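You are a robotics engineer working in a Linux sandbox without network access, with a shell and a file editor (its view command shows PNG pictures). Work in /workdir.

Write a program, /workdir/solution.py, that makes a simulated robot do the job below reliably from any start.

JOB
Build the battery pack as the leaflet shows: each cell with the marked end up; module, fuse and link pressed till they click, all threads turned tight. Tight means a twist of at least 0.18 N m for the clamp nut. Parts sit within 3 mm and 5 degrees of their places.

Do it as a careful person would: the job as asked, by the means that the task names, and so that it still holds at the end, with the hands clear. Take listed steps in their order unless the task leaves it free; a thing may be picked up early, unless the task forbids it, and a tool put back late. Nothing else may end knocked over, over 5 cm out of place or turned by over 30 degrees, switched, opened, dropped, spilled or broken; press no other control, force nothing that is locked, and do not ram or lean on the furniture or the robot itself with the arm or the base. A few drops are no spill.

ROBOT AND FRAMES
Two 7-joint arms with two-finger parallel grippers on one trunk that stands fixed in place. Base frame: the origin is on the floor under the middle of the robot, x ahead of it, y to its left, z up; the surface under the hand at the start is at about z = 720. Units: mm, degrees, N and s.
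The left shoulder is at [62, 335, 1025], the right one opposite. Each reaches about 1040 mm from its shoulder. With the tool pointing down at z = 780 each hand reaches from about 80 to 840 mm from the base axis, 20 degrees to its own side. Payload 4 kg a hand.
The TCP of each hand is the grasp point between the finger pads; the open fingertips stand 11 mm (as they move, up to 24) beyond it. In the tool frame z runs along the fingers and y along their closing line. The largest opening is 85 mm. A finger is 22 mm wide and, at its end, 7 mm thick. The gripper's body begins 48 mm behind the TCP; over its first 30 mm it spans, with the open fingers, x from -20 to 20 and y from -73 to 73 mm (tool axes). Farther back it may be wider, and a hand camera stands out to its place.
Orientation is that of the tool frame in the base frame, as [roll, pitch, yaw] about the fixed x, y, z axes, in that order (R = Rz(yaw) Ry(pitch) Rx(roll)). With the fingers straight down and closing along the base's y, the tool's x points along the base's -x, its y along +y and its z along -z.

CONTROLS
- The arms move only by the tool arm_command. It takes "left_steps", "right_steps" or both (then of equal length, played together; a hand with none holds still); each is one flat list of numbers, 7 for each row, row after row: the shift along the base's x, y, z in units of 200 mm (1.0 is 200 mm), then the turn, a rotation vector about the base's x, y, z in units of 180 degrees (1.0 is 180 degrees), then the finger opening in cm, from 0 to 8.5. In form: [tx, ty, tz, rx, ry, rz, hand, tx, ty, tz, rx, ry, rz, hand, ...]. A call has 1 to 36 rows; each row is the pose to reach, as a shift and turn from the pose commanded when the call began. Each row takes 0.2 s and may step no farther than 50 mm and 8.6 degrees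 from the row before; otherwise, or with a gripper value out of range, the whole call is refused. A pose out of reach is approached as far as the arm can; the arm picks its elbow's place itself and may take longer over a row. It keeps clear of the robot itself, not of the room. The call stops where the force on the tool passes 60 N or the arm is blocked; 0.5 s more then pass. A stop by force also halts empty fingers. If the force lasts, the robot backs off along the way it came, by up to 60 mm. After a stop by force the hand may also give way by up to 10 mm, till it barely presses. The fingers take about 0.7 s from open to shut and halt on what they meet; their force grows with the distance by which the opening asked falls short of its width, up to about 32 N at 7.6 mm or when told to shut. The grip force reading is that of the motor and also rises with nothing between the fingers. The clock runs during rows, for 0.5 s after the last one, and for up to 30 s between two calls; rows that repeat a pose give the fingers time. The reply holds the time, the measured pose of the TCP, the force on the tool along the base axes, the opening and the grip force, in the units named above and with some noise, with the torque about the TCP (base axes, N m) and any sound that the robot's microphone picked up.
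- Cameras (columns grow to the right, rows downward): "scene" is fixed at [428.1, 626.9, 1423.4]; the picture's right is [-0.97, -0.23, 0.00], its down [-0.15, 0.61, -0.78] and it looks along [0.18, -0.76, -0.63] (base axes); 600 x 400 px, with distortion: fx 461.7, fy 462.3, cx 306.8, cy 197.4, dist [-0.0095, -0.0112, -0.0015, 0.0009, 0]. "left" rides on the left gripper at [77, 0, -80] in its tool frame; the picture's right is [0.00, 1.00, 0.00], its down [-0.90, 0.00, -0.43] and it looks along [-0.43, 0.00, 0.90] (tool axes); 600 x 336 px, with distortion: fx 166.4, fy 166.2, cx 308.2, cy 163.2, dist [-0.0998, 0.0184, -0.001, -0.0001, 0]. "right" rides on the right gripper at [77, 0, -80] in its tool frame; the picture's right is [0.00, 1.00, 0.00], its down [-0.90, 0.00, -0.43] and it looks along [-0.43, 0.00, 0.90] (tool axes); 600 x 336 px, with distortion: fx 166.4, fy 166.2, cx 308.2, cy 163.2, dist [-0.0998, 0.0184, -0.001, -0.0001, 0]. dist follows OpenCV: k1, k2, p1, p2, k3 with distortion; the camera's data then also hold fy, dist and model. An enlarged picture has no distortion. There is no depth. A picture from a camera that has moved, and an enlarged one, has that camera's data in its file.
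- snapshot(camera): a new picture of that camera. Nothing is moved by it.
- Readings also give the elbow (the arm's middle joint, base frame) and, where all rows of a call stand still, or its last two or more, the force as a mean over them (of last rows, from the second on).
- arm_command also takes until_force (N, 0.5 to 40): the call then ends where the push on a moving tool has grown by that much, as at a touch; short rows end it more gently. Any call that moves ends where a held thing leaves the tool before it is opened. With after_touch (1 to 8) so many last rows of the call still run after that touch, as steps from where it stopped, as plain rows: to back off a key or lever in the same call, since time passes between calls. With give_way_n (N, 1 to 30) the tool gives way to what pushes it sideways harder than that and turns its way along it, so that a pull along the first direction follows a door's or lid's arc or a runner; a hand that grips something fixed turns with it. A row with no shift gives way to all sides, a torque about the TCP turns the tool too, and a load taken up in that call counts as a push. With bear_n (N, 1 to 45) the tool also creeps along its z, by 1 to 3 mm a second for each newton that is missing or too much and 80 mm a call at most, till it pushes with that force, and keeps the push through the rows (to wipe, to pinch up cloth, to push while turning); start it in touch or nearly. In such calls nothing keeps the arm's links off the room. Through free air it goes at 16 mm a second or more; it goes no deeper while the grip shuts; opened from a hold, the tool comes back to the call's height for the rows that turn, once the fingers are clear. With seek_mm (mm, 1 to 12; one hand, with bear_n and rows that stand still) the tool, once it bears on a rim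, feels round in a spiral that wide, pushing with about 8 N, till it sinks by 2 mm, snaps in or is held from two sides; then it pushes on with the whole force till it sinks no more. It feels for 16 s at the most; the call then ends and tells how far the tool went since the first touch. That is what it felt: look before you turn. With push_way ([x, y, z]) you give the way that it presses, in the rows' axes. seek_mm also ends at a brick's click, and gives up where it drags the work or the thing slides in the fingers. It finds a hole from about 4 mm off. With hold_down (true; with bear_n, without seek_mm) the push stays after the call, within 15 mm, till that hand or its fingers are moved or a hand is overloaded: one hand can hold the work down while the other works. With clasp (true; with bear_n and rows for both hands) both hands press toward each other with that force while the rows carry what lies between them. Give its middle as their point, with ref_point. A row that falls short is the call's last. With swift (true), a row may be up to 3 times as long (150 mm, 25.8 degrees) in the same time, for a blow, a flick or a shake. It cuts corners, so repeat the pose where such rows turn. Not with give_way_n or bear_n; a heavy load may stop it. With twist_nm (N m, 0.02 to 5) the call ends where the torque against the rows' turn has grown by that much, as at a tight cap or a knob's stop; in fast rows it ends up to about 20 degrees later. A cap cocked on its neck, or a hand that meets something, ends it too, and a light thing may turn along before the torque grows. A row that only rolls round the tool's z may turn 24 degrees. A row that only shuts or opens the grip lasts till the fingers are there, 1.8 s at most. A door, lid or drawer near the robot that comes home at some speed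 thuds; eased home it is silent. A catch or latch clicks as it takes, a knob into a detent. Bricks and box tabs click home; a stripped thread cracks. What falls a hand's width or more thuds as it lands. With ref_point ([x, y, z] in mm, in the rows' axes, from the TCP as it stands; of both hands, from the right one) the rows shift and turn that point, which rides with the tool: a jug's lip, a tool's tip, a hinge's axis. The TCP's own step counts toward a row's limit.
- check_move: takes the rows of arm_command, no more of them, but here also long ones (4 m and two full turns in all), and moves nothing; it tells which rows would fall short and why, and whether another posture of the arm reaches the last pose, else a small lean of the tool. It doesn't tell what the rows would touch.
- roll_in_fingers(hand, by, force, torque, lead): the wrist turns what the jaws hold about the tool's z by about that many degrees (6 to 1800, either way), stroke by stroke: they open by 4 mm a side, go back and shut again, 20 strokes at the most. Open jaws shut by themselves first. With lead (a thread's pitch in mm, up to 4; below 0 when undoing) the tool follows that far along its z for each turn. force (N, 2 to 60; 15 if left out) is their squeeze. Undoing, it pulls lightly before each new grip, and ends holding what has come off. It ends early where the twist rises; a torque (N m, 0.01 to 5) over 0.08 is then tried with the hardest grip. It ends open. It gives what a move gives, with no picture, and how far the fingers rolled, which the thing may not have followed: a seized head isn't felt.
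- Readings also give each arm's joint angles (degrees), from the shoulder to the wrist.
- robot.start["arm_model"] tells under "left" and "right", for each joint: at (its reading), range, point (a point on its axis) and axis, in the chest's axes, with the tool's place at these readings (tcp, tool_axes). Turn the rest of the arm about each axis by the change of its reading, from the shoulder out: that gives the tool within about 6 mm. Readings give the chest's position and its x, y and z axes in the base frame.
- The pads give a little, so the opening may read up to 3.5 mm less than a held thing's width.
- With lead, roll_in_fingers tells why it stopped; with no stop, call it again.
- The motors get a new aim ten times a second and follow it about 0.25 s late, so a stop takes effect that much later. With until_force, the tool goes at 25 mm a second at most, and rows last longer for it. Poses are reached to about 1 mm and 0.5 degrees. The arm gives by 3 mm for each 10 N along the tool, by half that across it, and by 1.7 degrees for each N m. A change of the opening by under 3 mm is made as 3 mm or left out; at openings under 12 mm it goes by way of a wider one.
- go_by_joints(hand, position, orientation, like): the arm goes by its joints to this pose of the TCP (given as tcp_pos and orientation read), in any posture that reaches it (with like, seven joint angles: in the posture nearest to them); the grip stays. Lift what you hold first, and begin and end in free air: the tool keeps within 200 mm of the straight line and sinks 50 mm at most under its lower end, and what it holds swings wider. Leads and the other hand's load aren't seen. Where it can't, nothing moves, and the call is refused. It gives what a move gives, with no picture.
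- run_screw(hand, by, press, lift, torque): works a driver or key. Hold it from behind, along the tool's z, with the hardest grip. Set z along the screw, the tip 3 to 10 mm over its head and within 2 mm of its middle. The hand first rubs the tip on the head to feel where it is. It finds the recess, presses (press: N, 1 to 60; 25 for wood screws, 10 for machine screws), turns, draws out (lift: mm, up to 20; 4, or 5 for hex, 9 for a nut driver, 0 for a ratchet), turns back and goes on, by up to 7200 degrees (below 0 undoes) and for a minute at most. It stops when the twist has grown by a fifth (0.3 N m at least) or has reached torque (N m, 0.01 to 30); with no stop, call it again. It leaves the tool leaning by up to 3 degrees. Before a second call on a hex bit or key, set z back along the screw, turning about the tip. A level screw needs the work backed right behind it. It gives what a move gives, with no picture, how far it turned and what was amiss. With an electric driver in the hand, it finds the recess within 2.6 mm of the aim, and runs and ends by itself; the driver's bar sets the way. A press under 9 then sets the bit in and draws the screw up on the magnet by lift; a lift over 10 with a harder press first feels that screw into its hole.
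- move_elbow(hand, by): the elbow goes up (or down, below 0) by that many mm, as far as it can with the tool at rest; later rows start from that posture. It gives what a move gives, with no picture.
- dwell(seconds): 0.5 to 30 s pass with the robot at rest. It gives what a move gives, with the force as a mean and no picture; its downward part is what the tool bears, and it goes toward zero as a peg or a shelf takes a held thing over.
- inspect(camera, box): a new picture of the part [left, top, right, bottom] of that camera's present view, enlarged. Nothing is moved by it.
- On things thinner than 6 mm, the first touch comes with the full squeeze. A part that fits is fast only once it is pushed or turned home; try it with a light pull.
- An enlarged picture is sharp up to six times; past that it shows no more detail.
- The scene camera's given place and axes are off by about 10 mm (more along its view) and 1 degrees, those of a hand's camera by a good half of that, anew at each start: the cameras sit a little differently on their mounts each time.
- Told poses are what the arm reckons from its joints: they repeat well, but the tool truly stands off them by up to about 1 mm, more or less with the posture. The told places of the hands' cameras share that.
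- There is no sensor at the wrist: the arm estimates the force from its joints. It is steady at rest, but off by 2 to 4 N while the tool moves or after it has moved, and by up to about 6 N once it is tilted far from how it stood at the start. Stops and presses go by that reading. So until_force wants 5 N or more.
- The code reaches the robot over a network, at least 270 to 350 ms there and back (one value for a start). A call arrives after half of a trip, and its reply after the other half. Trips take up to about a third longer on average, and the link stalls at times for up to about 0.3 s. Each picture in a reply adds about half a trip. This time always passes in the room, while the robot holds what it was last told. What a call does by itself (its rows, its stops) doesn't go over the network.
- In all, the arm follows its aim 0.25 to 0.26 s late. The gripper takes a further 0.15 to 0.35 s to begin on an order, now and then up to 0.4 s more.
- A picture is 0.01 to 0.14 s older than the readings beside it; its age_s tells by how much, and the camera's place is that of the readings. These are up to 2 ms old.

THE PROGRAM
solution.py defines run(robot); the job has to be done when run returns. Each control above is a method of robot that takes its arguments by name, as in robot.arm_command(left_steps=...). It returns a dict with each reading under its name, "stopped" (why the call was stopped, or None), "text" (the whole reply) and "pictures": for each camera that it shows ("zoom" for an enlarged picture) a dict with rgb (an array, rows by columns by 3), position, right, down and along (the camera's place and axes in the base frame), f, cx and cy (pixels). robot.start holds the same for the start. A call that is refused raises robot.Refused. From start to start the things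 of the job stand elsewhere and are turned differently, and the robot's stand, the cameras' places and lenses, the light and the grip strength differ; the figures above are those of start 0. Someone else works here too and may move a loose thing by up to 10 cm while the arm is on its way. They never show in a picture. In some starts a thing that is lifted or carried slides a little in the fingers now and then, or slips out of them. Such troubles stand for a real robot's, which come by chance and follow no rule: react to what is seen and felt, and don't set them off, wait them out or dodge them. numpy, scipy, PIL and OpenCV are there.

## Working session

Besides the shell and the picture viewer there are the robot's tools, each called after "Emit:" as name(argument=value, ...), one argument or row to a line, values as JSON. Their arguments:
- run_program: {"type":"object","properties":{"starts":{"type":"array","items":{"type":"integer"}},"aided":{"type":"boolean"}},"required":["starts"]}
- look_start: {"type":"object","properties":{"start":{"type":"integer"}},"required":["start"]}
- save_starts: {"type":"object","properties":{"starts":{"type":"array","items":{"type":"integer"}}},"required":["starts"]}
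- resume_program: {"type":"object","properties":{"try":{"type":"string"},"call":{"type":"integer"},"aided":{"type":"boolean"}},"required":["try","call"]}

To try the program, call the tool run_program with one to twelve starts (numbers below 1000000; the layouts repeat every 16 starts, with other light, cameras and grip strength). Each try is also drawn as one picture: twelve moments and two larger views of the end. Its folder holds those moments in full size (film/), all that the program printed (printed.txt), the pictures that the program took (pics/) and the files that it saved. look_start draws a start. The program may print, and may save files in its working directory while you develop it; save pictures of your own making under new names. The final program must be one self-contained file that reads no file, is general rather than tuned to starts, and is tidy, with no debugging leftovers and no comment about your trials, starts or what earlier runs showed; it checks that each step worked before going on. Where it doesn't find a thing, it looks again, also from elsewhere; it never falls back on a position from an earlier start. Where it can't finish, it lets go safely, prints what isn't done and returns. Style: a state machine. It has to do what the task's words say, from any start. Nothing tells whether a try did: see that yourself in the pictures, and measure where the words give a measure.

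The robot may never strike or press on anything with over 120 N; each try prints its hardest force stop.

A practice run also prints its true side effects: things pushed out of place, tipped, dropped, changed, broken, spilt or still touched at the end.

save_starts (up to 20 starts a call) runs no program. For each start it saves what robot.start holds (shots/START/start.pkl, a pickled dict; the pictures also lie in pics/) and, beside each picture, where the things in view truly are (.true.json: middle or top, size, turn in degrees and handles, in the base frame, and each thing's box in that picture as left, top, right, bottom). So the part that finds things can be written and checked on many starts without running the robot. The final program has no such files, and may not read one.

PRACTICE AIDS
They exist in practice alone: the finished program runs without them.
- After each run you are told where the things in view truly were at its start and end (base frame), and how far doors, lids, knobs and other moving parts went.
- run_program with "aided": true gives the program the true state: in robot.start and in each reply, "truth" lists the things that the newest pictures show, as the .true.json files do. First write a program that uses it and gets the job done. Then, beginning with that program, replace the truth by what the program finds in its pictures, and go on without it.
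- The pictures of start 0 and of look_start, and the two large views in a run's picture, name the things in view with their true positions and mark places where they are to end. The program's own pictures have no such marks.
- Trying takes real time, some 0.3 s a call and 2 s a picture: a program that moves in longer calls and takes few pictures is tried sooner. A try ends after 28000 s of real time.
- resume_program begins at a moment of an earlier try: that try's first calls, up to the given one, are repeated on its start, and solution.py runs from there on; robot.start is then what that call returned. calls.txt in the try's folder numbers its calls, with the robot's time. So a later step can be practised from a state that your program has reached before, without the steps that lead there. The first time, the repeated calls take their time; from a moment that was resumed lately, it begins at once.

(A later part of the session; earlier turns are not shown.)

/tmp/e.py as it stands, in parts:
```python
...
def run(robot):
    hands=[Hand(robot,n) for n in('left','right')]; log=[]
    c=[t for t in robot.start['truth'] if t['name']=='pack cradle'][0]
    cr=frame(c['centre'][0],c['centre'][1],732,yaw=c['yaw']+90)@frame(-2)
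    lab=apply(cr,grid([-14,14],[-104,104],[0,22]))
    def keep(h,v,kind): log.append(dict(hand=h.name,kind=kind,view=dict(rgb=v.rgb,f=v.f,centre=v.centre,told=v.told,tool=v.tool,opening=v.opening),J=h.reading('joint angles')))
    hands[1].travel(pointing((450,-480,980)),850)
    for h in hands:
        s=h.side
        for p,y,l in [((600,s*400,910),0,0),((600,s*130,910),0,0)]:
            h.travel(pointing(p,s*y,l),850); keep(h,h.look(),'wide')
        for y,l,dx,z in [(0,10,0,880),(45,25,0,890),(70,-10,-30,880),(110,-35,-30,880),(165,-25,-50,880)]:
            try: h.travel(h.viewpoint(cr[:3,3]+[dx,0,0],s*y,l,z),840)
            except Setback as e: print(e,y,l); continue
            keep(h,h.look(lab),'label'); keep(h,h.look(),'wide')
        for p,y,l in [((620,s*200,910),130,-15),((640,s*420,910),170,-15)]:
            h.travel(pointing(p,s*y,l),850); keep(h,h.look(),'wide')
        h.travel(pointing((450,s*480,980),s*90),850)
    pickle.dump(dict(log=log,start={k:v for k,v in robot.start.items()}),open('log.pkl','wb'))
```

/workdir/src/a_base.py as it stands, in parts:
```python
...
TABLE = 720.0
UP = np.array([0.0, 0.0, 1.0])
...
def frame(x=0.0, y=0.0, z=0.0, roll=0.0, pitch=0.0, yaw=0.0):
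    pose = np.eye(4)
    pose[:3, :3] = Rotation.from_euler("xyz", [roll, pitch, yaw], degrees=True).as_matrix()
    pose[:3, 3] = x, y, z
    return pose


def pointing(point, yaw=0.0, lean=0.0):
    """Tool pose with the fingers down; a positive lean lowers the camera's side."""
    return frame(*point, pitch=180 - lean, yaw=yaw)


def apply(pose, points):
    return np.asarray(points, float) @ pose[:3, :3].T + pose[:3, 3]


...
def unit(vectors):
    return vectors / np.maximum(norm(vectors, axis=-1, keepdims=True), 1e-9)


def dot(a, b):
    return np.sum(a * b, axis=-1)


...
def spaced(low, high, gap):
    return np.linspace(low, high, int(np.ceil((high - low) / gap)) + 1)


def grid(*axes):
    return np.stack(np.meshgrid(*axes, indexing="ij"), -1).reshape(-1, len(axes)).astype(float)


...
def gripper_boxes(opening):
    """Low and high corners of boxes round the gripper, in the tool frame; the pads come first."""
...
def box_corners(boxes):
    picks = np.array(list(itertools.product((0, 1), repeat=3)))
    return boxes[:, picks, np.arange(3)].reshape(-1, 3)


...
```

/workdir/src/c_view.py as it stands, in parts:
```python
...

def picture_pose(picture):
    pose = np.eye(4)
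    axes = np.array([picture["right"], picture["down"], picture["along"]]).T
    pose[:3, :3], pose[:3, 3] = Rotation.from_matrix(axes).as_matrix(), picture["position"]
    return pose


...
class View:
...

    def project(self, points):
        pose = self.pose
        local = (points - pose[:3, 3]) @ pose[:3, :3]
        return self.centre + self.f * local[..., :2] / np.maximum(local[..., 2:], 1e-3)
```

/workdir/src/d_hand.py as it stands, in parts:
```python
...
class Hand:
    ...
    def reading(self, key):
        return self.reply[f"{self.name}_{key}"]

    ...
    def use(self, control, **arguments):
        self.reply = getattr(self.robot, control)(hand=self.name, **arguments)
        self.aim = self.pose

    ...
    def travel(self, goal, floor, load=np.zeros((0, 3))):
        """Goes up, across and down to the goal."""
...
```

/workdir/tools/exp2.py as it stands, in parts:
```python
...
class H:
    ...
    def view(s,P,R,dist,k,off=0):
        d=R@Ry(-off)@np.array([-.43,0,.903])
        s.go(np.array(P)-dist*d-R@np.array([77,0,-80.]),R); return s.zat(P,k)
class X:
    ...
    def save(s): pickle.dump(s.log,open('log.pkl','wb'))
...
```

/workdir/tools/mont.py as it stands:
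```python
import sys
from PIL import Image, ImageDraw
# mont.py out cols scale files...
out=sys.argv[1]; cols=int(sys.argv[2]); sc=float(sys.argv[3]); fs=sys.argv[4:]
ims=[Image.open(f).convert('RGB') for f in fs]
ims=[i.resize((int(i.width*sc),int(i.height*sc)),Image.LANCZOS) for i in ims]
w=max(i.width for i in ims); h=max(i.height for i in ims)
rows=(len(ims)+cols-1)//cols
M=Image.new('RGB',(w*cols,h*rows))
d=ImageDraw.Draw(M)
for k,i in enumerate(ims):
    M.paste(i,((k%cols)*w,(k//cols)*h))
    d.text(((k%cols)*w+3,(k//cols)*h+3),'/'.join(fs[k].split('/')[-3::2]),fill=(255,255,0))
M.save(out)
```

```bash
cd /workdir; python3 - <<'E'
import pickle,numpy as np
for s in range(16):
    d=pickle.load(open(f'shots/{s}/start.pkl','rb'))
    print(s,*[np.round(d[k]).astype(int).tolist() for k in('left_tcp_pos','left_joint angles','right_tcp_pos','right_joint angles')])
E
python3 - <<'E'
import re
p='/tmp/e.py'; s=open(p).read()
s=s.replace("    hands[1].travel(pointing((450,-480,980)),850)\n","""    for h in hands:
        if h.reading('joint angles')[1]<0:
            h.use('go_by_joints',position=[480,h.side*330,1040],orientation=[180,0,180+h.side*40],like=[-15,30,-20,80,10,75,120]); print(h.reading('joint angles'),h.reply['time_s'],h.reply['stopped'])
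    hands[1].travel(pointing((450,-480,980)),850)
""")
open(p,'w').write(s)
E
cat src/a_base.py src/c_view.py src/d_hand.py /tmp/e.py > solution.py
```

```text
0 [450, 92, 1058] [16, 22, -22, 78, 8, 81, 141] [482, -251, 1041] [-32, 33, -72, 85, 32, 84, 140]
1 [441, 130, 1069] [6, 19, -30, 82, 10, 82, 144] [418, -192, 1086] [-16, 15, -48, 87, 11, 83, 148]
2 [504, 204, 1054] [-4, 24, -30, 78, 12, 81, 154] [489, -238, 1070] [-28, 31, -68, 79, 29, 88, 142]
3 [439, 137, 1052] [5, 19, -30, 85, 10, 78, 144] [505, -278, 988] [-29, 33, -57, 89, 28, 74, 148]
4 [522, 152, 1021] [5, 29, -27, 76, 13, 78, 148] [476, -264, 1065] [-35, 33, -76, 84, 32, 88, 140]
5 [430, 161, 1074] [0, 16, -33, 85, 9, 81, 147] [480, -254, 1004] [-32, 35, -70, 91, 33, 78, 138]
6 [457, 294, 1048] [-42, 28, -71, 90, 26, 81, 148] [445, -115, 1076] [12, 20, -26, 79, 8, 83, 143]
7 [425, 177, 1069] [-6, 15, -37, 88, 9, 80, 148] [495, -223, 995] [-23, 34, -60, 88, 30, 76, 139]
8 [451, 89, 1034] [13, 24, -28, 81, 12, 77, 138] [528, -361, 994] [31, 31, 56, 87, -27, 76, -152]
9 [511, 185, 1003] [-7, 30, -39, 82, 19, 75, 146] [501, -211, 1019] [-20, 32, -58, 83, 28, 80, 140]
10 [474, 265, 1001] [-31, 29, -60, 92, 26, 74, 146] [487, -240, 997] [-25, 31, -58, 90, 27, 74, 143]
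11 [510, 186, 1003] [-11, 32, -48, 82, 24, 76, 142] [495, -297, 999] [-36, 35, -67, 90, 32, 77, 146]
12 [425, 175, 1096] [-1, 14, -30, 84, 7, 85, 150] [484, -249, 1069] [-29, 30, -67, 81, 27, 87, 144]
13 [482, 252, 1082] [-7, 18, -24, 80, 7, 83, 163] [447, -107, 1032] [8, 23, -33, 84, 13, 77, 138]
14 [497, 220, 1006] [-26, 39, -71, 86, 37, 82, 133] [418, -190, 1087] [-22, 18, -58, 86, 15, 84, 143]
15 [512, 181, 1020] [-6, 29, -39, 80, 18, 78, 147] [501, -211, 1029] [-17, 30, -52, 82, 24, 80, 144]
```

Emit:
run_program(
  starts=[51,189,202,223],
  aided=true,
)

```text
start 51: the program crashed; ended at 14 s after 21 calls; force stops 0; side effects: none; picture: runs/013_start51/film.png
truly, at the start (base frame, mm): pack cradle middle [667.0, -119.0, 765.0], turned -94.0 degrees; pack cell middle [515.0, 191.0, 752.0], turned 98.0 degrees; pack cell middle [720.0, 233.0, 752.0], turned 165.0 degrees; pack cell middle [615.0, 173.0, 758.0], turned -90.0 degrees; pack cell middle [665.0, 173.0, 758.0], turned -90.0 degrees; pack cell middle [560.0, 204.0, 752.0], turned -67.0 degrees; pack cell middle [665.0, 127.0, 758.0], turned -90.0 degrees; pack cell middle [599.0, 39.0, 752.0], turned 169.0 degrees; pack cell middle [729.0, 66.0, 752.0], turned -22.0 degrees; cell clamp middle [585.0, -100.0, 726.0], turned -90.0 degrees; contact strip middle [514.0, -54.0, 738.0], turned 77.0 degrees; clamp nut middle [538.0, -366.0, 727.0], turned 120.0 degrees; clamp nut middle [732.0, -376.0, 727.0], turned 13.0 degrees; guard module middle [517.0, -296.0, 729.0], turned -166.0 degrees; pack fuse middle [580.0, -299.0, 724.0], turned 38.0 degrees; arming link middle [715.0, -488.0, 726.0], turned 43.0 degrees
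truly, at the end (base frame, mm): pack cradle middle [667.0, -119.0, 765.0], turned -94.0 degrees; pack cell middle [515.0, 191.0, 752.0], turned 98.0 degrees; pack cell middle [720.0, 233.0, 752.0], turned 165.0 degrees; pack cell middle [615.0, 173.0, 758.0], turned -90.0 degrees; pack cell middle [665.0, 173.0, 758.0], turned -90.0 degrees; pack cell middle [560.0, 204.0, 752.0], turned -67.0 degrees; pack cell middle [665.0, 127.0, 758.0], turned -90.0 degrees; pack cell middle [599.0, 39.0, 752.0], turned 169.0 degrees; pack cell middle [729.0, 66.0, 752.0], turned -22.0 degrees; cell clamp middle [585.0, -100.0, 726.0], turned -90.0 degrees; contact strip middle [514.0, -54.0, 738.0], turned 77.0 degrees; clamp nut middle [538.0, -366.0, 727.0], turned 120.0 degrees; clamp nut middle [732.0, -376.0, 727.0], turned 13.0 degrees; guard module middle [517.0, -296.0, 729.0], turned -166.0 degrees; pack fuse middle [580.0, -299.0, 724.0], turned 38.0 degrees; arming link middle [715.0, -488.0, 726.0], turned 43.0 degrees
the left arm has no way to [ 649. -116.  880.] 0 10
the left arm has no way to [ 588. -125.  890.] 45 25
the left arm has no way to [641. -78. 880.] 70 -10
the left arm has no way to [599. -16. 880.] 110 -35
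the left arm has no way to [539. -98. 880.] 165 -25
Traceback (most recent call last):
  File "solution.py", line 373, in run
    h.travel(pointing(p,s*y,l),850); keep(h,h.look(),'wide')
    ~~~~~~~~^^^^^^^^^^^^^^^^^^^^^^^
  File "solution.py", line 335, in travel
    raise Setback(f"the {self.name} arm has no way to {goal[:3, 3].round()}")
<run_path>.Setback: the left arm has no way to [620. 200. 910.]

start 189: the program ran to its end; ended at 87 s after 71 calls; force stops 0; side effects: none; picture: runs/013_start189/film.png
truly, at the start (base frame, mm): pack cradle middle [742.0, 93.0, 765.0], turned -90.0 degrees; pack cell middle [659.0, 439.0, 758.0], turned -89.0 degrees; pack cell middle [782.0, 401.0, 752.0], turned 174.0 degrees; pack cell middle [660.0, 393.0, 758.0], turned -89.0 degrees; pack cell middle [710.0, 394.0, 758.0], turned -89.0 degrees; pack cell middle [661.0, 347.0, 758.0], turned -89.0 degrees; pack cell middle [711.0, 348.0, 758.0], turned -89.0 degrees; pack cell middle [667.0, 239.0, 752.0], turned 62.0 degrees; pack cell middle [777.0, 315.0, 752.0], turned 16.0 degrees; cell clamp middle [612.0, 101.0, 726.0], turned -95.0 degrees; contact strip middle [573.0, 352.0, 728.0], turned 72.0 degrees; clamp nut middle [565.0, -216.0, 727.0], turned -169.0 degrees; clamp nut middle [625.0, -108.0, 727.0], turned 26.0 degrees; guard module middle [567.0, 24.0, 729.0], turned 32.0 degrees; pack fuse middle [757.0, -320.0, 724.0], turned -57.0 degrees; arming link middle [639.0, -202.0, 726.0], turned -153.0 degrees
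truly, at the end (base frame, mm): pack cradle middle [742.0, 93.0, 765.0], turned -90.0 degrees; pack cell middle [659.0, 439.0, 758.0], turned -89.0 degrees; pack cell middle [782.0, 401.0, 752.0], turned 174.0 degrees; pack cell middle [660.0, 393.0, 758.0], turned -89.0 degrees; pack cell middle [710.0, 394.0, 758.0], turned -89.0 degrees; pack cell middle [661.0, 347.0, 758.0], turned -89.0 degrees; pack cell middle [711.0, 348.0, 758.0], turned -89.0 degrees; pack cell middle [667.0, 239.0, 752.0], turned 62.0 degrees; pack cell middle [777.0, 315.0, 752.0], turned 16.0 degrees; cell clamp middle [612.0, 101.0, 726.0], turned -95.0 degrees; contact strip middle [573.0, 352.0, 728.0], turned 72.0 degrees; clamp nut middle [565.0, -216.0, 727.0], turned -169.0 degrees; clamp nut middle [625.0, -108.0, 727.0], turned 26.0 degrees; guard module middle [567.0, 24.0, 729.0], turned 32.0 degrees; pack fuse middle [757.0, -320.0, 724.0], turned -57.0 degrees; arming link middle [639.0, -202.0, 726.0], turned -153.0 degrees
[-20.0, 18.2, -27.3, 88.0, 8.5, 75.8, 131.9] 7.2 None

start 202: the program ran to its end; ended at 77 s after 70 calls; force stops 0; side effects: none; picture: runs/013_start202/film.png
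truly, at the start (base frame, mm): pack cradle middle [733.0, 40.0, 765.0], turned -94.0 degrees; pack cell middle [575.0, 354.0, 752.0], turned 25.0 degrees; pack cell middle [743.0, 394.0, 752.0], turned 56.0 degrees; pack cell middle [618.0, 324.0, 752.0], turned 49.0 degrees; pack cell middle [715.0, 323.0, 758.0], turned -90.0 degrees; pack cell middle [588.0, 224.0, 752.0], turned 161.0 degrees; pack cell middle [715.0, 277.0, 758.0], turned -90.0 degrees; pack cell middle [633.0, 171.0, 752.0], turned -65.0 degrees; pack cell middle [772.0, 256.0, 752.0], turned -163.0 degrees; cell clamp middle [631.0, -1.0, 726.0], turned 82.0 degrees; contact strip middle [619.0, -7.0, 738.0], turned -100.0 degrees; clamp nut middle [671.0, -200.0, 727.0], turned 85.0 degrees; clamp nut middle [776.0, -230.0, 727.0], turned -102.0 degrees; guard module middle [527.0, -162.0, 729.0], turned 60.0 degrees; pack fuse middle [620.0, -161.0, 724.0], turned -129.0 degrees; arming link middle [632.0, -304.0, 726.0], turned 171.0 degrees
truly, at the end (base frame, mm): pack cradle middle [733.0, 40.0, 765.0], turned -94.0 degrees; pack cell middle [575.0, 354.0, 752.0], turned 25.0 degrees; pack cell middle [618.0, 324.0, 752.0], turned 49.0 degrees; pack cell middle [715.0, 323.0, 758.0], turned -90.0 degrees; pack cell middle [588.0, 224.0, 752.0], turned 161.0 degrees; pack cell middle [715.0, 277.0, 758.0], turned -90.0 degrees; pack cell middle [633.0, 171.0, 752.0], turned -65.0 degrees; pack cell middle [772.0, 256.0, 752.0], turned -163.0 degrees; cell clamp middle [631.0, -1.0, 726.0], turned 82.0 degrees; contact strip middle [619.0, -7.0, 738.0], turned -100.0 degrees; clamp nut middle [671.0, -200.0, 727.0], turned 85.0 degrees; clamp nut middle [776.0, -230.0, 727.0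], turned -102.0 degrees; guard module middle [527.0, -162.0, 729.0], turned 60.0 degrees; pack fuse middle [620.0, -161.0, 724.0], turned -129.0 degrees; arming link middle [632.0, -304.0, 726.0], turned 171.0 degrees; whale rib middle [625.0, -486.0, 763.0], turned -90.0 degrees

start 223: the program ran to its end; ended at 81 s after 70 calls; force stops 0; side effects: none; picture: runs/013_start223/film.png
truly, at the start (base frame, mm): pack cradle middle [744.0, -9.0, 765.0], turned -90.0 degrees; pack cell middle [542.0, 183.0, 752.0], turned -97.0 degrees; pack cell middle [775.0, 255.0, 752.0], turned 140.0 degrees; pack cell middle [659.0, 295.0, 758.0], turned -94.0 degrees; pack cell middle [709.0, 292.0, 758.0], turned -94.0 degrees; pack cell middle [538.0, 272.0, 752.0], turned -139.0 degrees; pack cell middle [706.0, 246.0, 758.0], turned -94.0 degrees; pack cell middle [596.0, 239.0, 752.0], turned -137.0 degrees; pack cell middle [697.0, 149.0, 752.0], turned 131.0 degrees; cell clamp middle [635.0, 0.0, 726.0], turned -90.0 degrees; contact strip middle [603.0, -76.0, 736.0], turned 112.0 degrees; clamp nut middle [604.0, -253.0, 727.0], turned -99.0 degrees; clamp nut middle [518.0, -108.0, 727.0], turned 8.0 degrees; guard module middle [680.0, -365.0, 729.0], turned 68.0 degrees; pack fuse middle [741.0, -380.0, 724.0], turned -163.0 degrees; arming link middle [622.0, -341.0, 726.0], turned -28.0 degrees
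truly, at the end (base frame, mm): pack cradle middle [744.0, -9.0, 765.0], turned -90.0 degrees; pack cell middle [542.0, 183.0, 752.0], turned -97.0 degrees; pack cell middle [775.0, 255.0, 752.0], turned 140.0 degrees; pack cell middle [659.0, 295.0, 758.0], turned -94.0 degrees; pack cell middle [709.0, 292.0, 758.0], turned -94.0 degrees; pack cell middle [538.0, 272.0, 752.0], turned -139.0 degrees; pack cell middle [706.0, 246.0, 758.0], turned -94.0 degrees; pack cell middle [596.0, 239.0, 752.0], turned -137.0 degrees; pack cell middle [697.0, 149.0, 752.0], turned 131.0 degrees; cell clamp middle [635.0, 0.0, 726.0], turned -90.0 degrees; contact strip middle [603.0, -76.0, 736.0], turned 112.0 degrees; clamp nut middle [604.0, -253.0, 727.0], turned -99.0 degrees; clamp nut middle [518.0, -108.0, 727.0], turned 8.0 degrees; guard module middle [680.0, -365.0, 729.0], turned 68.0 degrees; pack fuse middle [741.0, -380.0, 724.0], turned -163.0 degrees; arming link middle [622.0, -341.0, 726.0], turned -28.0 degrees
```

```bash
cd /workdir; cat runs/013_start51/pics/000_left.json | head -c 500; echo; ls runs/013_start51; python3 tools/mont.py v/a.png 2 1 runs/013_start51/pics/000_scene.png $(ls runs/013_start51/film/* | tail -1)
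```

```text
{"position": [384.1, 585.1, 1128.7], "right": [0.0003, 1.0, 0.0012], "down": [0.9027, -0.0008, 0.4303], "along": [0.4303, 0.001, -0.9027], "f": 166.4, "cx": 308.2, "cy": 163.2, "fy": 166.2, "dist": [-0.0998, 0.0184, -0.001, -0.0001, 0], "model": "radial", "age_s": 0.023}
calls.txt
film
film.png
pics
printed.txt
solution.py
```

View /workdir/v/a.png

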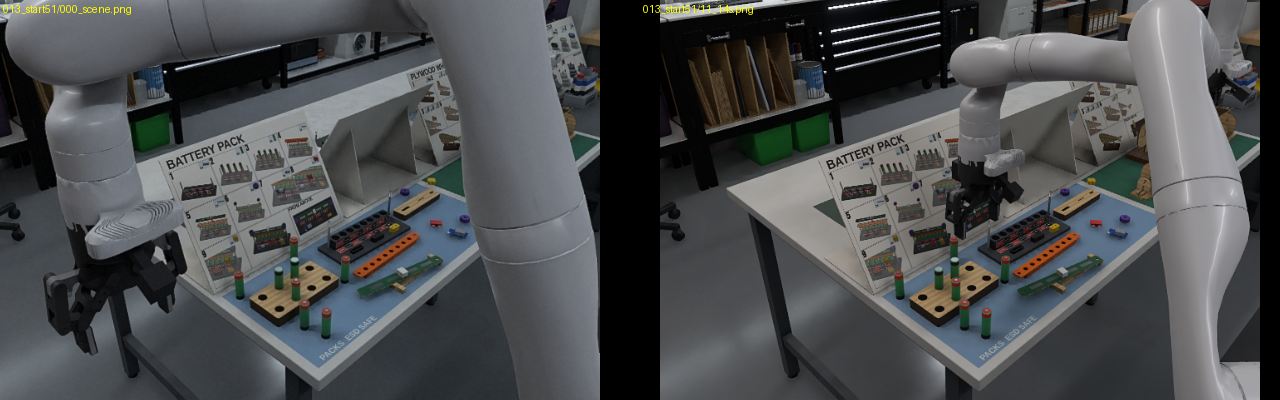

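Emit:
save_starts(
  starts=[51,52,53,54,55,56,57,58,59,60,61,62,63,64,65,66,67,189,190,191],
)

```text
shots/51: start.pkl, pics/000_scene.true.json, pics/000_right.true.json, pics/000_left.true.json
shots/52: start.pkl, pics/000_scene.true.json, pics/000_right.true.json, pics/000_left.true.json
shots/53: start.pkl, pics/000_scene.true.json, pics/000_right.true.json, pics/000_left.true.json
shots/54: start.pkl, pics/000_scene.true.json, pics/000_right.true.json, pics/000_left.true.json
shots/55: start.pkl, pics/000_scene.true.json, pics/000_right.true.json, pics/000_left.true.json
shots/56: start.pkl, pics/000_scene.true.json, pics/000_right.true.json, pics/000_left.true.json
shots/57: start.pkl, pics/000_scene.true.json, pics/000_right.true.json, pics/000_left.true.json
shots/58: start.pkl, pics/000_scene.true.json, pics/000_right.true.json, pics/000_left.true.json
shots/59: start.pkl, pics/000_scene.true.json, pics/000_right.true.json, pics/000_left.true.json
shots/60: start.pkl, pics/000_scene.true.json, pics/000_right.true.json, pics/000_left.true.json
shots/61: start.pkl, pics/000_scene.true.json, pics/000_right.true.json, pics/000_left.true.json
shots/62: start.pkl, pics/000_scene.true.json, pics/000_right.true.json, pics/000_left.true.json
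shots/63: start.pkl, pics/000_scene.true.json, pics/000_right.true.json, pics/000_left.true.json
shots/64: start.pkl, pics/000_scene.true.json, pics/000_right.true.json, pics/000_left.true.json
shots/65: start.pkl, pics/000_scene.true.json, pics/000_right.true.json, pics/000_left.true.json
shots/66: start.pkl, pics/000_scene.true.json, pics/000_right.true.json, pics/000_left.true.json
shots/67: start.pkl, pics/000_scene.true.json, pics/000_right.true.json, pics/000_left.true.json
shots/189: start.pkl, pics/000_scene.true.json, pics/000_right.true.json, pics/000_left.true.json
shots/190: start.pkl, pics/000_scene.true.json, pics/000_right.true.json, pics/000_left.true.json
shots/191: start.pkl, pics/000_scene.true.json, pics/000_right.true.json, pics/000_left.true.json
```

```bash
cd /workdir; python3 - <<'E'
import pickle,numpy as np
for s in list(range(51,68))+[189,190,191]:
    d=pickle.load(open(f'shots/{s}/start.pkl','rb'))
    print(s,*[np.round(d[k]).astype(int).tolist() for k in('left_tcp_pos','left_joint angles','right_tcp_pos','right_joint angles')],d['chest position'],d['pictures']['left']['f'])
E
```

```text
51 [461, 584, 1048] [-9, 25, 37, 78, -15, 82, -134] [457, -295, 1033] [-44, 38, -87, 92, 38, 86, 136] [0.2, 0.1, 1024.8] 166.4
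52 [431, 160, 1069] [-4, 18, -40, 86, 11, 81, 144] [479, -256, 1046] [-33, 33, -73, 85, 32, 85, 140] [0.1, 0.0, 1024.8] 166.4
53 [427, 170, 1063] [-5, 16, -37, 88, 10, 79, 147] [526, -342, 1010] [-39, 39, -69, 82, 37, 83, 150] [-0.0, 0.1, 1024.8] 166.4
54 [490, 237, 987] [-22, 30, -54, 91, 25, 72, 144] [519, -162, 1020] [-2, 31, -38, 77, 19, 79, 145] [0.0, 0.1, 1024.7] 166.4
55 [495, 224, 1005] [-14, 27, -43, 87, 19, 73, 149] [431, -159, 1059] [-8, 19, -45, 87, 14, 80, 142] [-0.1, 0.1, 1024.7] 166.4
56 [453, 78, 1039] [20, 24, -19, 79, 8, 78, 141] [464, -283, 1038] [-41, 37, -84, 90, 37, 86, 136] [0.0, 0.1, 1025.0] 166.4
57 [502, 207, 1039] [-6, 24, -33, 81, 13, 78, 153] [410, -208, 1079] [-33, 21, -73, 90, 20, 84, 139] [-0.1, -0.1, 1024.6] 166.4
58 [423, 180, 1080] [-8, 15, -40, 86, 10, 82, 148] [442, -128, 1076] [4, 20, -35, 80, 12, 83, 141] [0.1, -0.1, 1024.8] 166.4
59 [433, 153, 1067] [0, 17, -34, 85, 10, 81, 145] [492, -231, 1022] [-25, 33, -64, 85, 29, 80, 140] [0.0, 0.1, 1025.0] 166.4
60 [526, 132, 1002] [2, 34, -36, 75, 20, 78, 142] [468, -276, 1056] [-39, 34, -80, 86, 34, 88, 139] [0.1, -0.0, 1024.6] 166.4
61 [455, 296, 1082] [-38, 22, -62, 85, 19, 85, 156] [515, -174, 999] [-8, 32, -45, 81, 23, 76, 142] [-0.1, 0.0, 1024.8] 166.4
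62 [432, 158, 1066] [-4, 18, -40, 86, 12, 81, 144] [481, -253, 1026] [-32, 33, -70, 88, 31, 81, 140] [-0.0, 0.1, 1024.8] 166.4
63 [414, 200, 1089] [-1, 10, -26, 88, 4, 83, 155] [432, -158, 1086] [-7, 18, -44, 82, 13, 84, 143] [0.1, -0.0, 1024.7] 166.4
64 [456, 56, 988] [22, 28, -20, 83, 10, 71, 137] [448, -307, 1090] [-47, 31, -84, 85, 31, 91, 145] [0.0, 0.2, 1024.7] 166.4
65 [525, 142, 1022] [-1, 33, -41, 74, 21, 81, 142] [470, -274, 1064] [-38, 33, -79, 85, 33, 88, 140] [0.1, -0.1, 1024.9] 166.4
66 [495, 224, 1004] [-12, 26, -39, 87, 17, 73, 151] [415, -197, 1086] [-29, 22, -71, 87, 21, 86, 138] [-0.1, -0.0, 1024.7] 166.4
67 [450, 95, 1053] [16, 22, -22, 80, 8, 80, 142] [550, -301, 989] [-29, 40, -60, 80, 34, 80, 149] [0.1, 0.1, 1024.9] 166.4
189 [434, 328, 1055] [123, -42, 78, 96, 41, 93, 134] [446, -110, 1076] [13, 20, -25, 78, 8, 84, 143] [-0.1, 0.1, 1024.8] 166.4
190 [506, 199, 996] [-10, 29, -42, 85, 20, 74, 146] [430, -164, 1056] [-8, 18, -44, 88, 13, 79, 143] [0.2, -0.1, 1024.9] 166.4
191 [419, 190, 1078] [-25, 21, -65, 88, 19, 84, 139] [531, -276, 1000] [-30, 40, -67, 82, 37, 82, 142] [0.0, -0.1, 1024.8] 166.4
```

```bash
cd /workdir
cat > tools/dev.py <<'E'
import sys,pickle,glob,json,os
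import numpy as np
from PIL import Image, ImageDraw
np.set_printoptions(precision=1,suppress=True,linewidth=200)
def source(parts=None):
    fs=sorted(glob.glob('/workdir/src/[a-y]_*.py'))
    return ''.join(open(f).read() for f in fs if parts is None or os.path.basename(f)[0] in parts)
def load_src(g,parts=None):
    open('/tmp/cur_src.py','w').write(source(parts)); exec(compile(source(parts),'/tmp/cur_src.py','exec'),g)
SURVEYS=[f'/workdir/runs/012_start{s}' for s in (0,17,34,68,85,102,119,136,153,171)]+[f'/workdir/runs/013_start{s}' for s in (189,202,223)]
def survey(g,path):
    d=pickle.load(open(path+'/log.pkl','rb'))
    class R: start=d['start']
    hands={n:g['Hand'](R,n) for n in('left','right')}; views=[]
    for l in d['log']:
        v=g['View'].__new__(g['View']); v.__dict__.update(l['view']); v.camera=hands[l['hand']].camera; v.kind=l['kind']; v.hand=l['hand']; views.append(v)
    lay=int(path.split('start')[1])%16; T={}
    for t in d['start']['truth']: T[(t['name'],tuple(t['centre']))]=t
    return hands,views,list(T.values())
def mont(ims,out,cols,scale=1):
    ims=[Image.fromarray(np.asarray(i).astype(np.uint8)).convert('RGB') for i in ims]
    ims=[i.resize((int(i.width*scale),int(i.height*scale)),Image.LANCZOS) for i in ims]
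    w=max(i.width for i in ims); h=max(i.height for i in ims); M=Image.new('RGB',(w*cols,h*((len(ims)+cols-1)//cols)))
    for k,i in enumerate(ims): M.paste(i,((k%cols)*w,(k//cols)*h))
    M.save(out)
E
python3 - <<'E'
import sys; sys.path.insert(0,'/workdir/tools')
from dev import *
g={}; load_src(g)
ims=[]
for p in SURVEYS[:12]:
    H,V,T=survey(g,p); W=[v for v in V if v.kind=='wide']; ims.append(W[1 if len(ims)%2 else 10].rgb)
mont(ims,'v/a.png',3,0.85)
E
```

```text
(no output)
```

View /workdir/v/a.png

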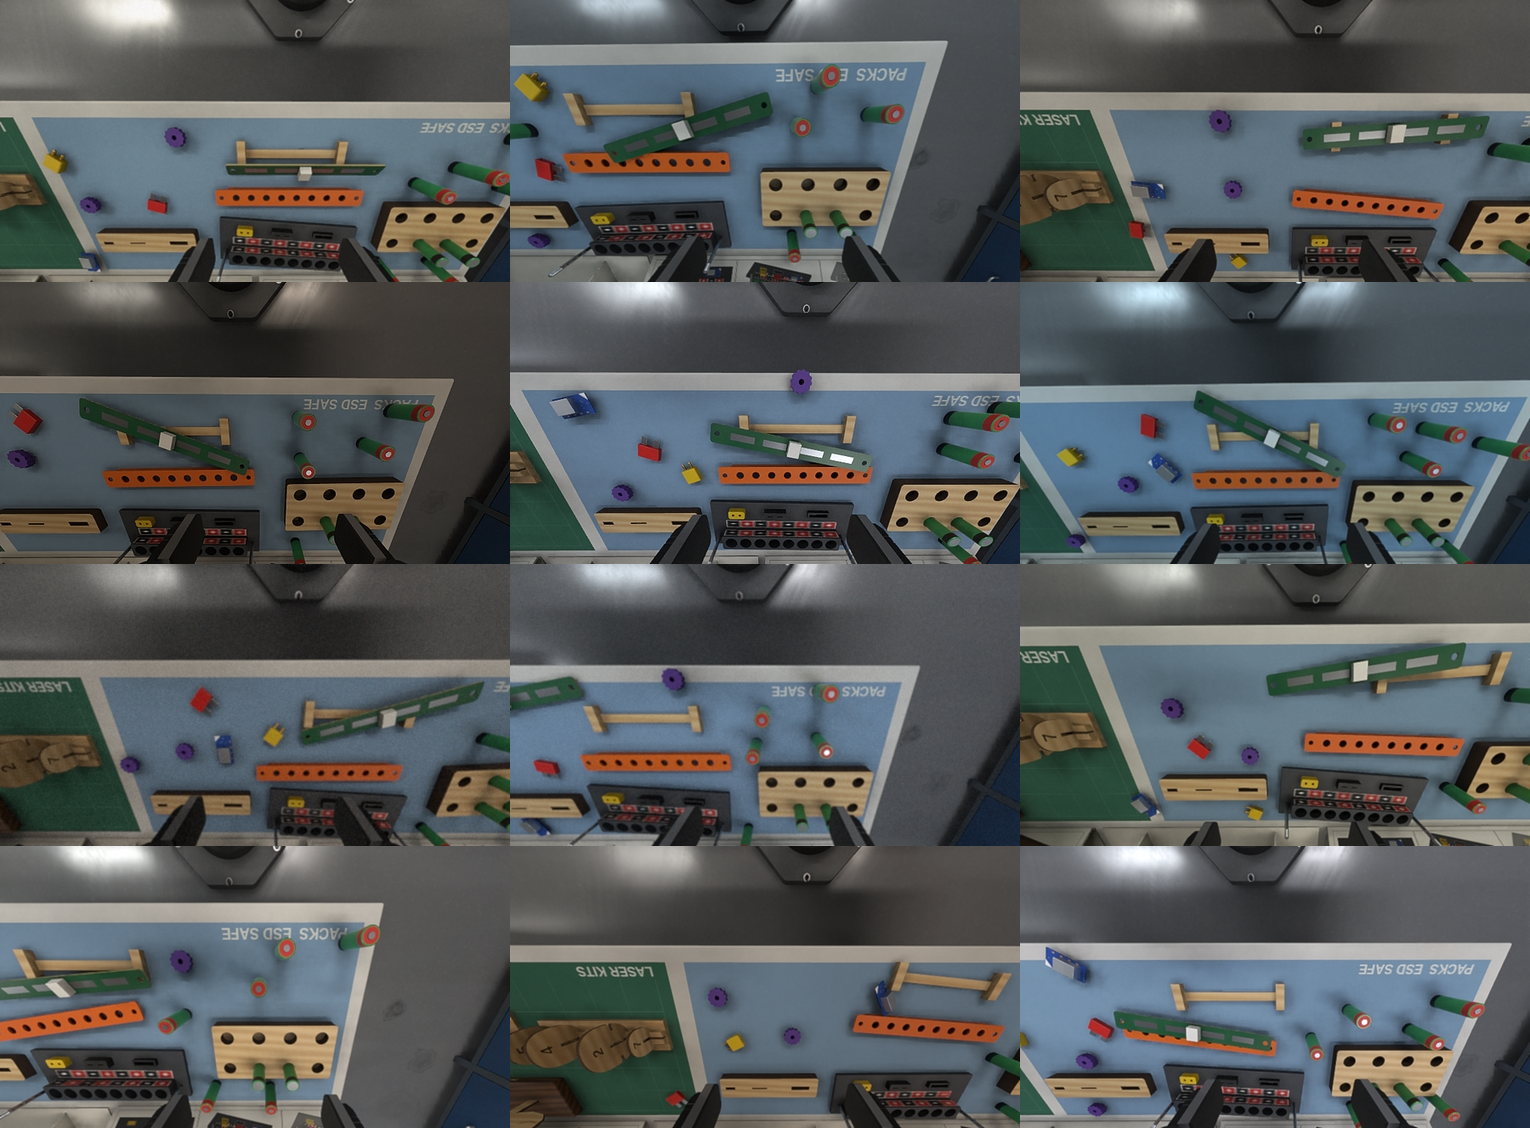

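```bash
cd /workdir; cat > src/b_parts.py <<'E'

# ---------------------------------------------------------------- the parts' shapes

# Hue range, saturation range and value range of each colour once the mat has its known tint.
COLOURS = {
    "red": ((-20, 11), (0.42, 1), (0.15, 2)), "orange": ((11, 33), (0.6, 1), (0.2, 2)),
    "yellow": ((40, 66), (0.6, 1), (0.2, 2)), "wood": ((22, 50), (0.25, 0.6), (0.25, 2)),
    "green": ((95, 175), (0.28, 1), (0.1, 2)), "blue": ((208, 242), (0.52, 1), (0.16, 2)),
    "purple": ((246, 295), (0.3, 1), (0.12, 2)), "mat": ((190, 228), (0.2, 0.5), (0.33, 2)),
    "pale": ((-60, 300), (0, 0.2), (0.36, 2)), "dark": ((-60, 300), (0, 1), (0, 0.3)),
}
COLOUR_CODE = {name: code for code, name in enumerate(COLOURS, 1)}
MAT_TINT = np.array([110.0, 140.0, 165.0])


class Solid:
    """An upright convex prism of one colour."""

    def __init__(self, outline, bottom, top, colour):
        self.outline, self.bottom, self.top, self.colour = np.array(outline, float), bottom, top, colour
        self.corners = np.array([(*point, z) for z in (bottom, top) for point in self.outline])
        self.sides = np.roll(self.outline, -1, axis=0) - self.outline
        flanks = unit(np.c_[self.sides[:, 1], -self.sides[:, 0]])
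        self.normals = np.vstack([np.c_[flanks, np.zeros(len(flanks))], UP, -UP])
        self.offsets = np.r_[dot(flanks, self.outline), top, -bottom]

    def depth(self, points):
        """How deep the points lie in the solid; negative outside."""
        return (self.offsets - points @ self.normals.T).min(axis=1)

    def hides(self, eye, points):
        slope = (points - eye) @ self.normals.T
        cuts = (self.offsets - 0.05 - self.normals @ eye) / np.where(np.abs(slope) < 1e-9, 1e-9, slope)
        enter, leave = np.where(slope < 0, cuts, 0).max(axis=1), np.where(slope < 0, 1, cuts).min(axis=1)
        return enter < np.minimum(leave, 1)

    def skin(self, gap, inset=0.0):
        """Points on the surface with their normals, at least inset from the rims."""
        lengths = np.r_[0, np.cumsum(norm(self.sides, axis=1))]
        along = spaced(0, lengths[-1], gap)[:-1] + inset if inset or len(self.sides) > 4 else np.concatenate(
            [spaced(low, high, gap)[:-1] for low, high in zip(lengths, lengths[1:])])
        side = np.minimum(np.searchsorted(lengths, along, "right") - 1, len(self.sides) - 1)
        rim = self.outline[side] + unit(self.sides[side]) * (along - lengths[side])[:, None]
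        heights = spaced(self.bottom + inset, self.top - inset, gap) if self.top - self.bottom >= 2 * inset else []
        face = grid(*[spaced(low + inset, max(high - inset, low + inset), gap)
                      for low, high in zip(self.outline.min(axis=0), self.outline.max(axis=0))])
        face = face[(self.offsets[:-2] - face @ self.normals[:-2, :2].T).min(axis=1) > inset - 0.01]
        layers = [(rim, z, self.normals[side]) for z in heights]
        layers += [(face, self.top, [UP] * len(face)), (face, self.bottom, [-UP] * len(face))]
        return (np.vstack([np.c_[flat, np.full(len(flat), z)] for flat, z, _ in layers]),
                np.vstack([np.reshape(normals, (-1, 3)) for _, _, normals in layers]))


def block(length, width, bottom, top, colour, x=0.0, y=0.0):
    corners = np.array([(-1, -1), (1, -1), (1, 1), (-1, 1)]) * (length / 2, width / 2)
    return Solid(corners + (x, y), bottom, top, colour)


def rod(diameter, bottom, top, colour, x=0.0, y=0.0):
    turns = np.radians(np.arange(0, 360, 15))
    return Solid(np.c_[np.cos(turns), np.sin(turns)] * diameter / 2 + (x, y), bottom, top, colour)


@dataclass(eq=False)
class Kind:
    """What a part looks like. Its frame has z up when it is built in; the first solid is its body."""
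    name: str
    solids: list
    period: float = 180.0                       # it is the same after this turn about z; 0 if it is round
    holes: list = field(default_factory=list)   # upright holes, as solids
    gap: float = 4.0                            # spacing of the points whose colours are compared

    @property
    def colour(self):
        return self.solids[0].colour

    @cached_property
    def corners(self):
        return np.vstack([solid.corners for solid in self.solids])

    @cached_property
    def points(self):
        """Points all over the part, for keeping the gripper clear of it."""
        return np.vstack([solid.skin(4.0)[0] for solid in self.solids])

    @cached_property
    def spots(self):
        """Points of known colour on the outside, their normals and their colour codes."""
        found = []
        for solid in (solid for solid in self.solids if solid.colour):
            points, normals = solid.skin(self.gap, 1.5)
            covered = [other.depth(points + normals * 0.3) > 0 for other in self.solids if other is not solid]
            covered += [hole.depth(points) > -1.5 for hole in self.holes]
            keep = ~np.any(covered + [np.zeros(len(points), bool)], axis=0)
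            found.append(np.c_[points, normals, np.full(len(points), COLOUR_CODE[solid.colour])][keep])
        found = np.vstack(found)
        return found[:, :3], found[:, 3:6], found[:, 6].astype(int)

    @cached_property
    def spins(self):
        return [frame(yaw=yaw) for yaw in np.arange(0, 360, self.period or 15)]


SLOT_Y = (np.arange(8) - 3.5) * 24.0
ROW_X, POST_Y, POST_TOP, BLOCK_TOP, PLATE = 22.0, 108.0, 79.0, 24.0, 12.0

CRADLE = Kind("cradle", period=360, gap=8, solids=[
    *[block(12, 21, -0.1, 0.1, "red", 0, y) for y in SLOT_Y[1::2]],
    *[block(0.2, 21, 8, 20, "red", 8, y) for y in SLOT_Y[1::2]],
    *[block(12, 21, -0.1, 0.1, "dark", 0, y) for y in SLOT_Y[::2]],
    block(14, 26, 0, 10.8, "yellow", -25, -75), block(14, 32, 0, 12.6, None, -25, -12),
    block(11, 36, 0, 7.7, None, -25, 60), block(90, 240, -PLATE, -0.1, None, 2),
    block(28, 196, 0, BLOCK_TOP, None, ROW_X + 0.1),
    *[rod(5.8, 0, POST_TOP, None, ROW_X, y) for y in (-POST_Y, POST_Y)]])
CELL = Kind("cell", period=0, gap=6, solids=[
    rod(18.4, -25, 25, "green"), rod(18.4, 25, 32, "red"), rod(18.4, -32.5, -25, None),
    rod(7, 32, 32.5, None)])
CLAMP = Kind("clamp", gap=9, solids=[block(27, 232, -5, 0, "orange"), block(27, 194, -13, -5, "orange")],
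             holes=[*[rod(11, -13, 0, None, 0, y) for y in SLOT_Y],
                    *[rod(7.2, -5, 0, None, 0, y) for y in (-POST_Y, POST_Y)]])
STRIP = Kind("contact strip", gap=7, solids=[
    block(26, 232, -1.6, 0, "green"), block(16, 12, 0, 10, "pale"),
    *[block(10, 34, 0, 0.1, None, 0, y) for y in (-72, -24, 24, 72)],
    *[rod(4, -7, -1.6, None, 0, y) for y in SLOT_Y]],
    holes=[rod(7.2, -1.6, 0, None, 0, y) for y in (-POST_Y, POST_Y)])
NUT = Kind("nut", period=0, solids=[rod(25, -5, 5, "purple"), rod(12, -10, -5, None)],
           holes=[rod(6.7, -10, 5, None)])
MODULE = Kind("guard module", period=360, gap=3, solids=[
    block(24, 46, -1.6, 0, "blue"), block(17, 24, 0, 9.2, "pale", 0, -4),
    Solid([(-12, 23), (-12, 14.5), (-3.5, 23)], 0, 0.1, "pale"), block(5, 29.5, -8.8, -1.6, None)])
FUSE = Kind("fuse", solids=[block(9, 29, -9.5, 9.5, "red"),
                            *[block(0.8, 8, -20.5, -9.5, None, 0, y) for y in (-8, 8)]])
LINK = Kind("link", solids=[block(12, 22, -10.5, 10.5, "yellow"),
                            *[rod(3.6, -20.5, -10.5, None, 0, y) for y in (-5.5, 5.5)]])

E
python3 - <<'E'
p='/workdir/src/c_view.py'; s=open(p).read()
s=s[:s.index("    def project(self, points):")]+'''    def project(self, points):
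        pose = self.pose
        local = (points - pose[:3, 3]) @ pose[:3, :3]
        return self.centre + self.f * local[..., :2] / np.maximum(local[..., 2:], 1e-3)

    @cached_property
    def colours(self):
        """The colour code of each pixel; 0 for none of the known ones, HIDDEN behind the fingers."""
        tinted = cv2.GaussianBlur(self.rgb.astype(np.float32), (0, 0), 0.7) * np.float32(self.camera.gain / 255)
        hsv = cv2.cvtColor(tinted, cv2.COLOR_RGB2HSV)
        hsv[..., 0] = (hsv[..., 0] + 60) % 360 - 60
        codes = np.zeros(hsv.shape[:2], np.uint8)
        for name, ranges in reversed(COLOURS.items()):
            codes[cv2.inRange(hsv, *np.transpose(ranges)) > 0] = COLOUR_CODE[name]
        for box in gripper_boxes(self.opening)[:6] + [[-1.0] * 3, [1.0] * 3]:
            pixels = self.project(apply(self.tool, box_corners(box[None])))
            cv2.fillConvexPoly(codes, cv2.convexHull(pixels.round().astype(np.int32)), HIDDEN)
        return np.pad(codes[1:-1, 1:-1], 1, constant_values=HIDDEN)

    def colour_at(self, pixels):
        height, width = self.colours.shape
        return self.colours[np.clip(pixels[..., 1] + 0.5, 0, height - 1).astype(int),
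                            np.clip(pixels[..., 0] + 0.5, 0, width - 1).astype(int)]

    def rgb_at(self, pixels):
        return cv2.remap(self.rgb, pixels.astype(np.float32), None, cv2.INTER_LINEAR).astype(np.float32)

    def ray_to_height(self, pixels, height):
        rays = np.c_[(pixels - self.centre) / self.f, np.ones(len(pixels))] @ self.pose[:3, :3].T
        return self.pose[:3, 3] + rays * (height - self.pose[2, 3]) / rays[:, 2:]


def balance_colours(camera, views):
    """Sets the camera's gains so that the mat, the commonest bluish thing on the bench, has its tint."""
    bench = grid(spaced(500, 760, 6), spaced(-350, 300, 6), [TABLE])
    seen = np.vstack([view.rgb_at(view.project(bench)[None])[0] for view in views])
    seen = seen[seen.sum(axis=1) > 120]
    blueness = (seen[:, 2] - seen[:, 0]) / seen.sum(axis=1)
    camera.gain = MAT_TINT / np.median(seen[blueness > np.median(blueness)], axis=0)

'''
s=s.replace("def picture_pose(picture):","HIDDEN = 255\n\n\ndef picture_pose(picture):")
open(p,'w').write(s)
E
python3 - <<'E'
import sys; sys.path.insert(0,'/workdir/tools')
from dev import *
load_src(globals())
for k in (CRADLE,CELL,CLAMP,STRIP,NUT,MODULE,FUSE,LINK): print(k.name,len(k.points),np.bincount(k.spots[2]))
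PAL=np.zeros((256,3),np.uint8); PAL[:11]=[(90,90,90),(255,0,0),(255,140,0),(255,255,0),(190,150,100),(0,200,0),(0,0,255),(170,0,255),(150,200,230),(255,255,255),(0,0,0)]; PAL[255]=(255,150,200)
np.save('tools/pal.npy',PAL)
ims=[]
for p in SURVEYS[:12]:
    H,V,T=survey(globals(),p); W=[v for v in V if v.kind=='wide']
    for n,h in H.items(): balance_colours(h.camera,[v for v in W if v.hand==n][:2])
    print(p[-8:],*[MAT_TINT/h.camera.gain for h in H.values()])
    ims.append(PAL[W[1 if len(ims)%2 else 10].colours])
mont(ims,'v/a.png',3,0.85)
E
```

```text
cradle 7008 [ 0 84  0 32  0  0  0  0  0  0 48]
cell 418 [ 0 24  0  0  0 90]
clamp 2470 [  0   0 380]
contact strip 1908 [  0   0   0   0   0 326   0   0   0  25]
nut 182 [ 0  0  0  0  0  0  0 96]
guard module 580 [  0   0   0   0   0   0 182   0   0 163]
fuse 276 [  0 139]
link 206 [  0   0   0 146]
2_start0 [ 95. 114. 126.] [ 98. 118. 131.]
_start17 [ 81. 104. 124.] [ 84. 105. 126.]
_start34 [ 81.  99. 110.] [ 95. 114. 128.]
_start68 [68. 78. 84.] [ 97. 114. 125.]
_start85 [ 82.  97. 114.] [ 91. 113. 135.]
start102 [ 76. 106. 132.] [ 78. 101. 121.]
start119 [ 84. 100. 113.] [ 85. 101. 114.]
start136 [ 92. 114. 137.] [ 87. 103. 118.]
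start153 [ 87. 104. 113.] [ 98. 119. 132.]
start171 [102. 121. 136.] [ 99. 119. 136.]
start189 [ 83.  96. 109.] [ 92. 108. 121.]
start202 [107. 132. 158.] [ 99. 113. 128.]
```

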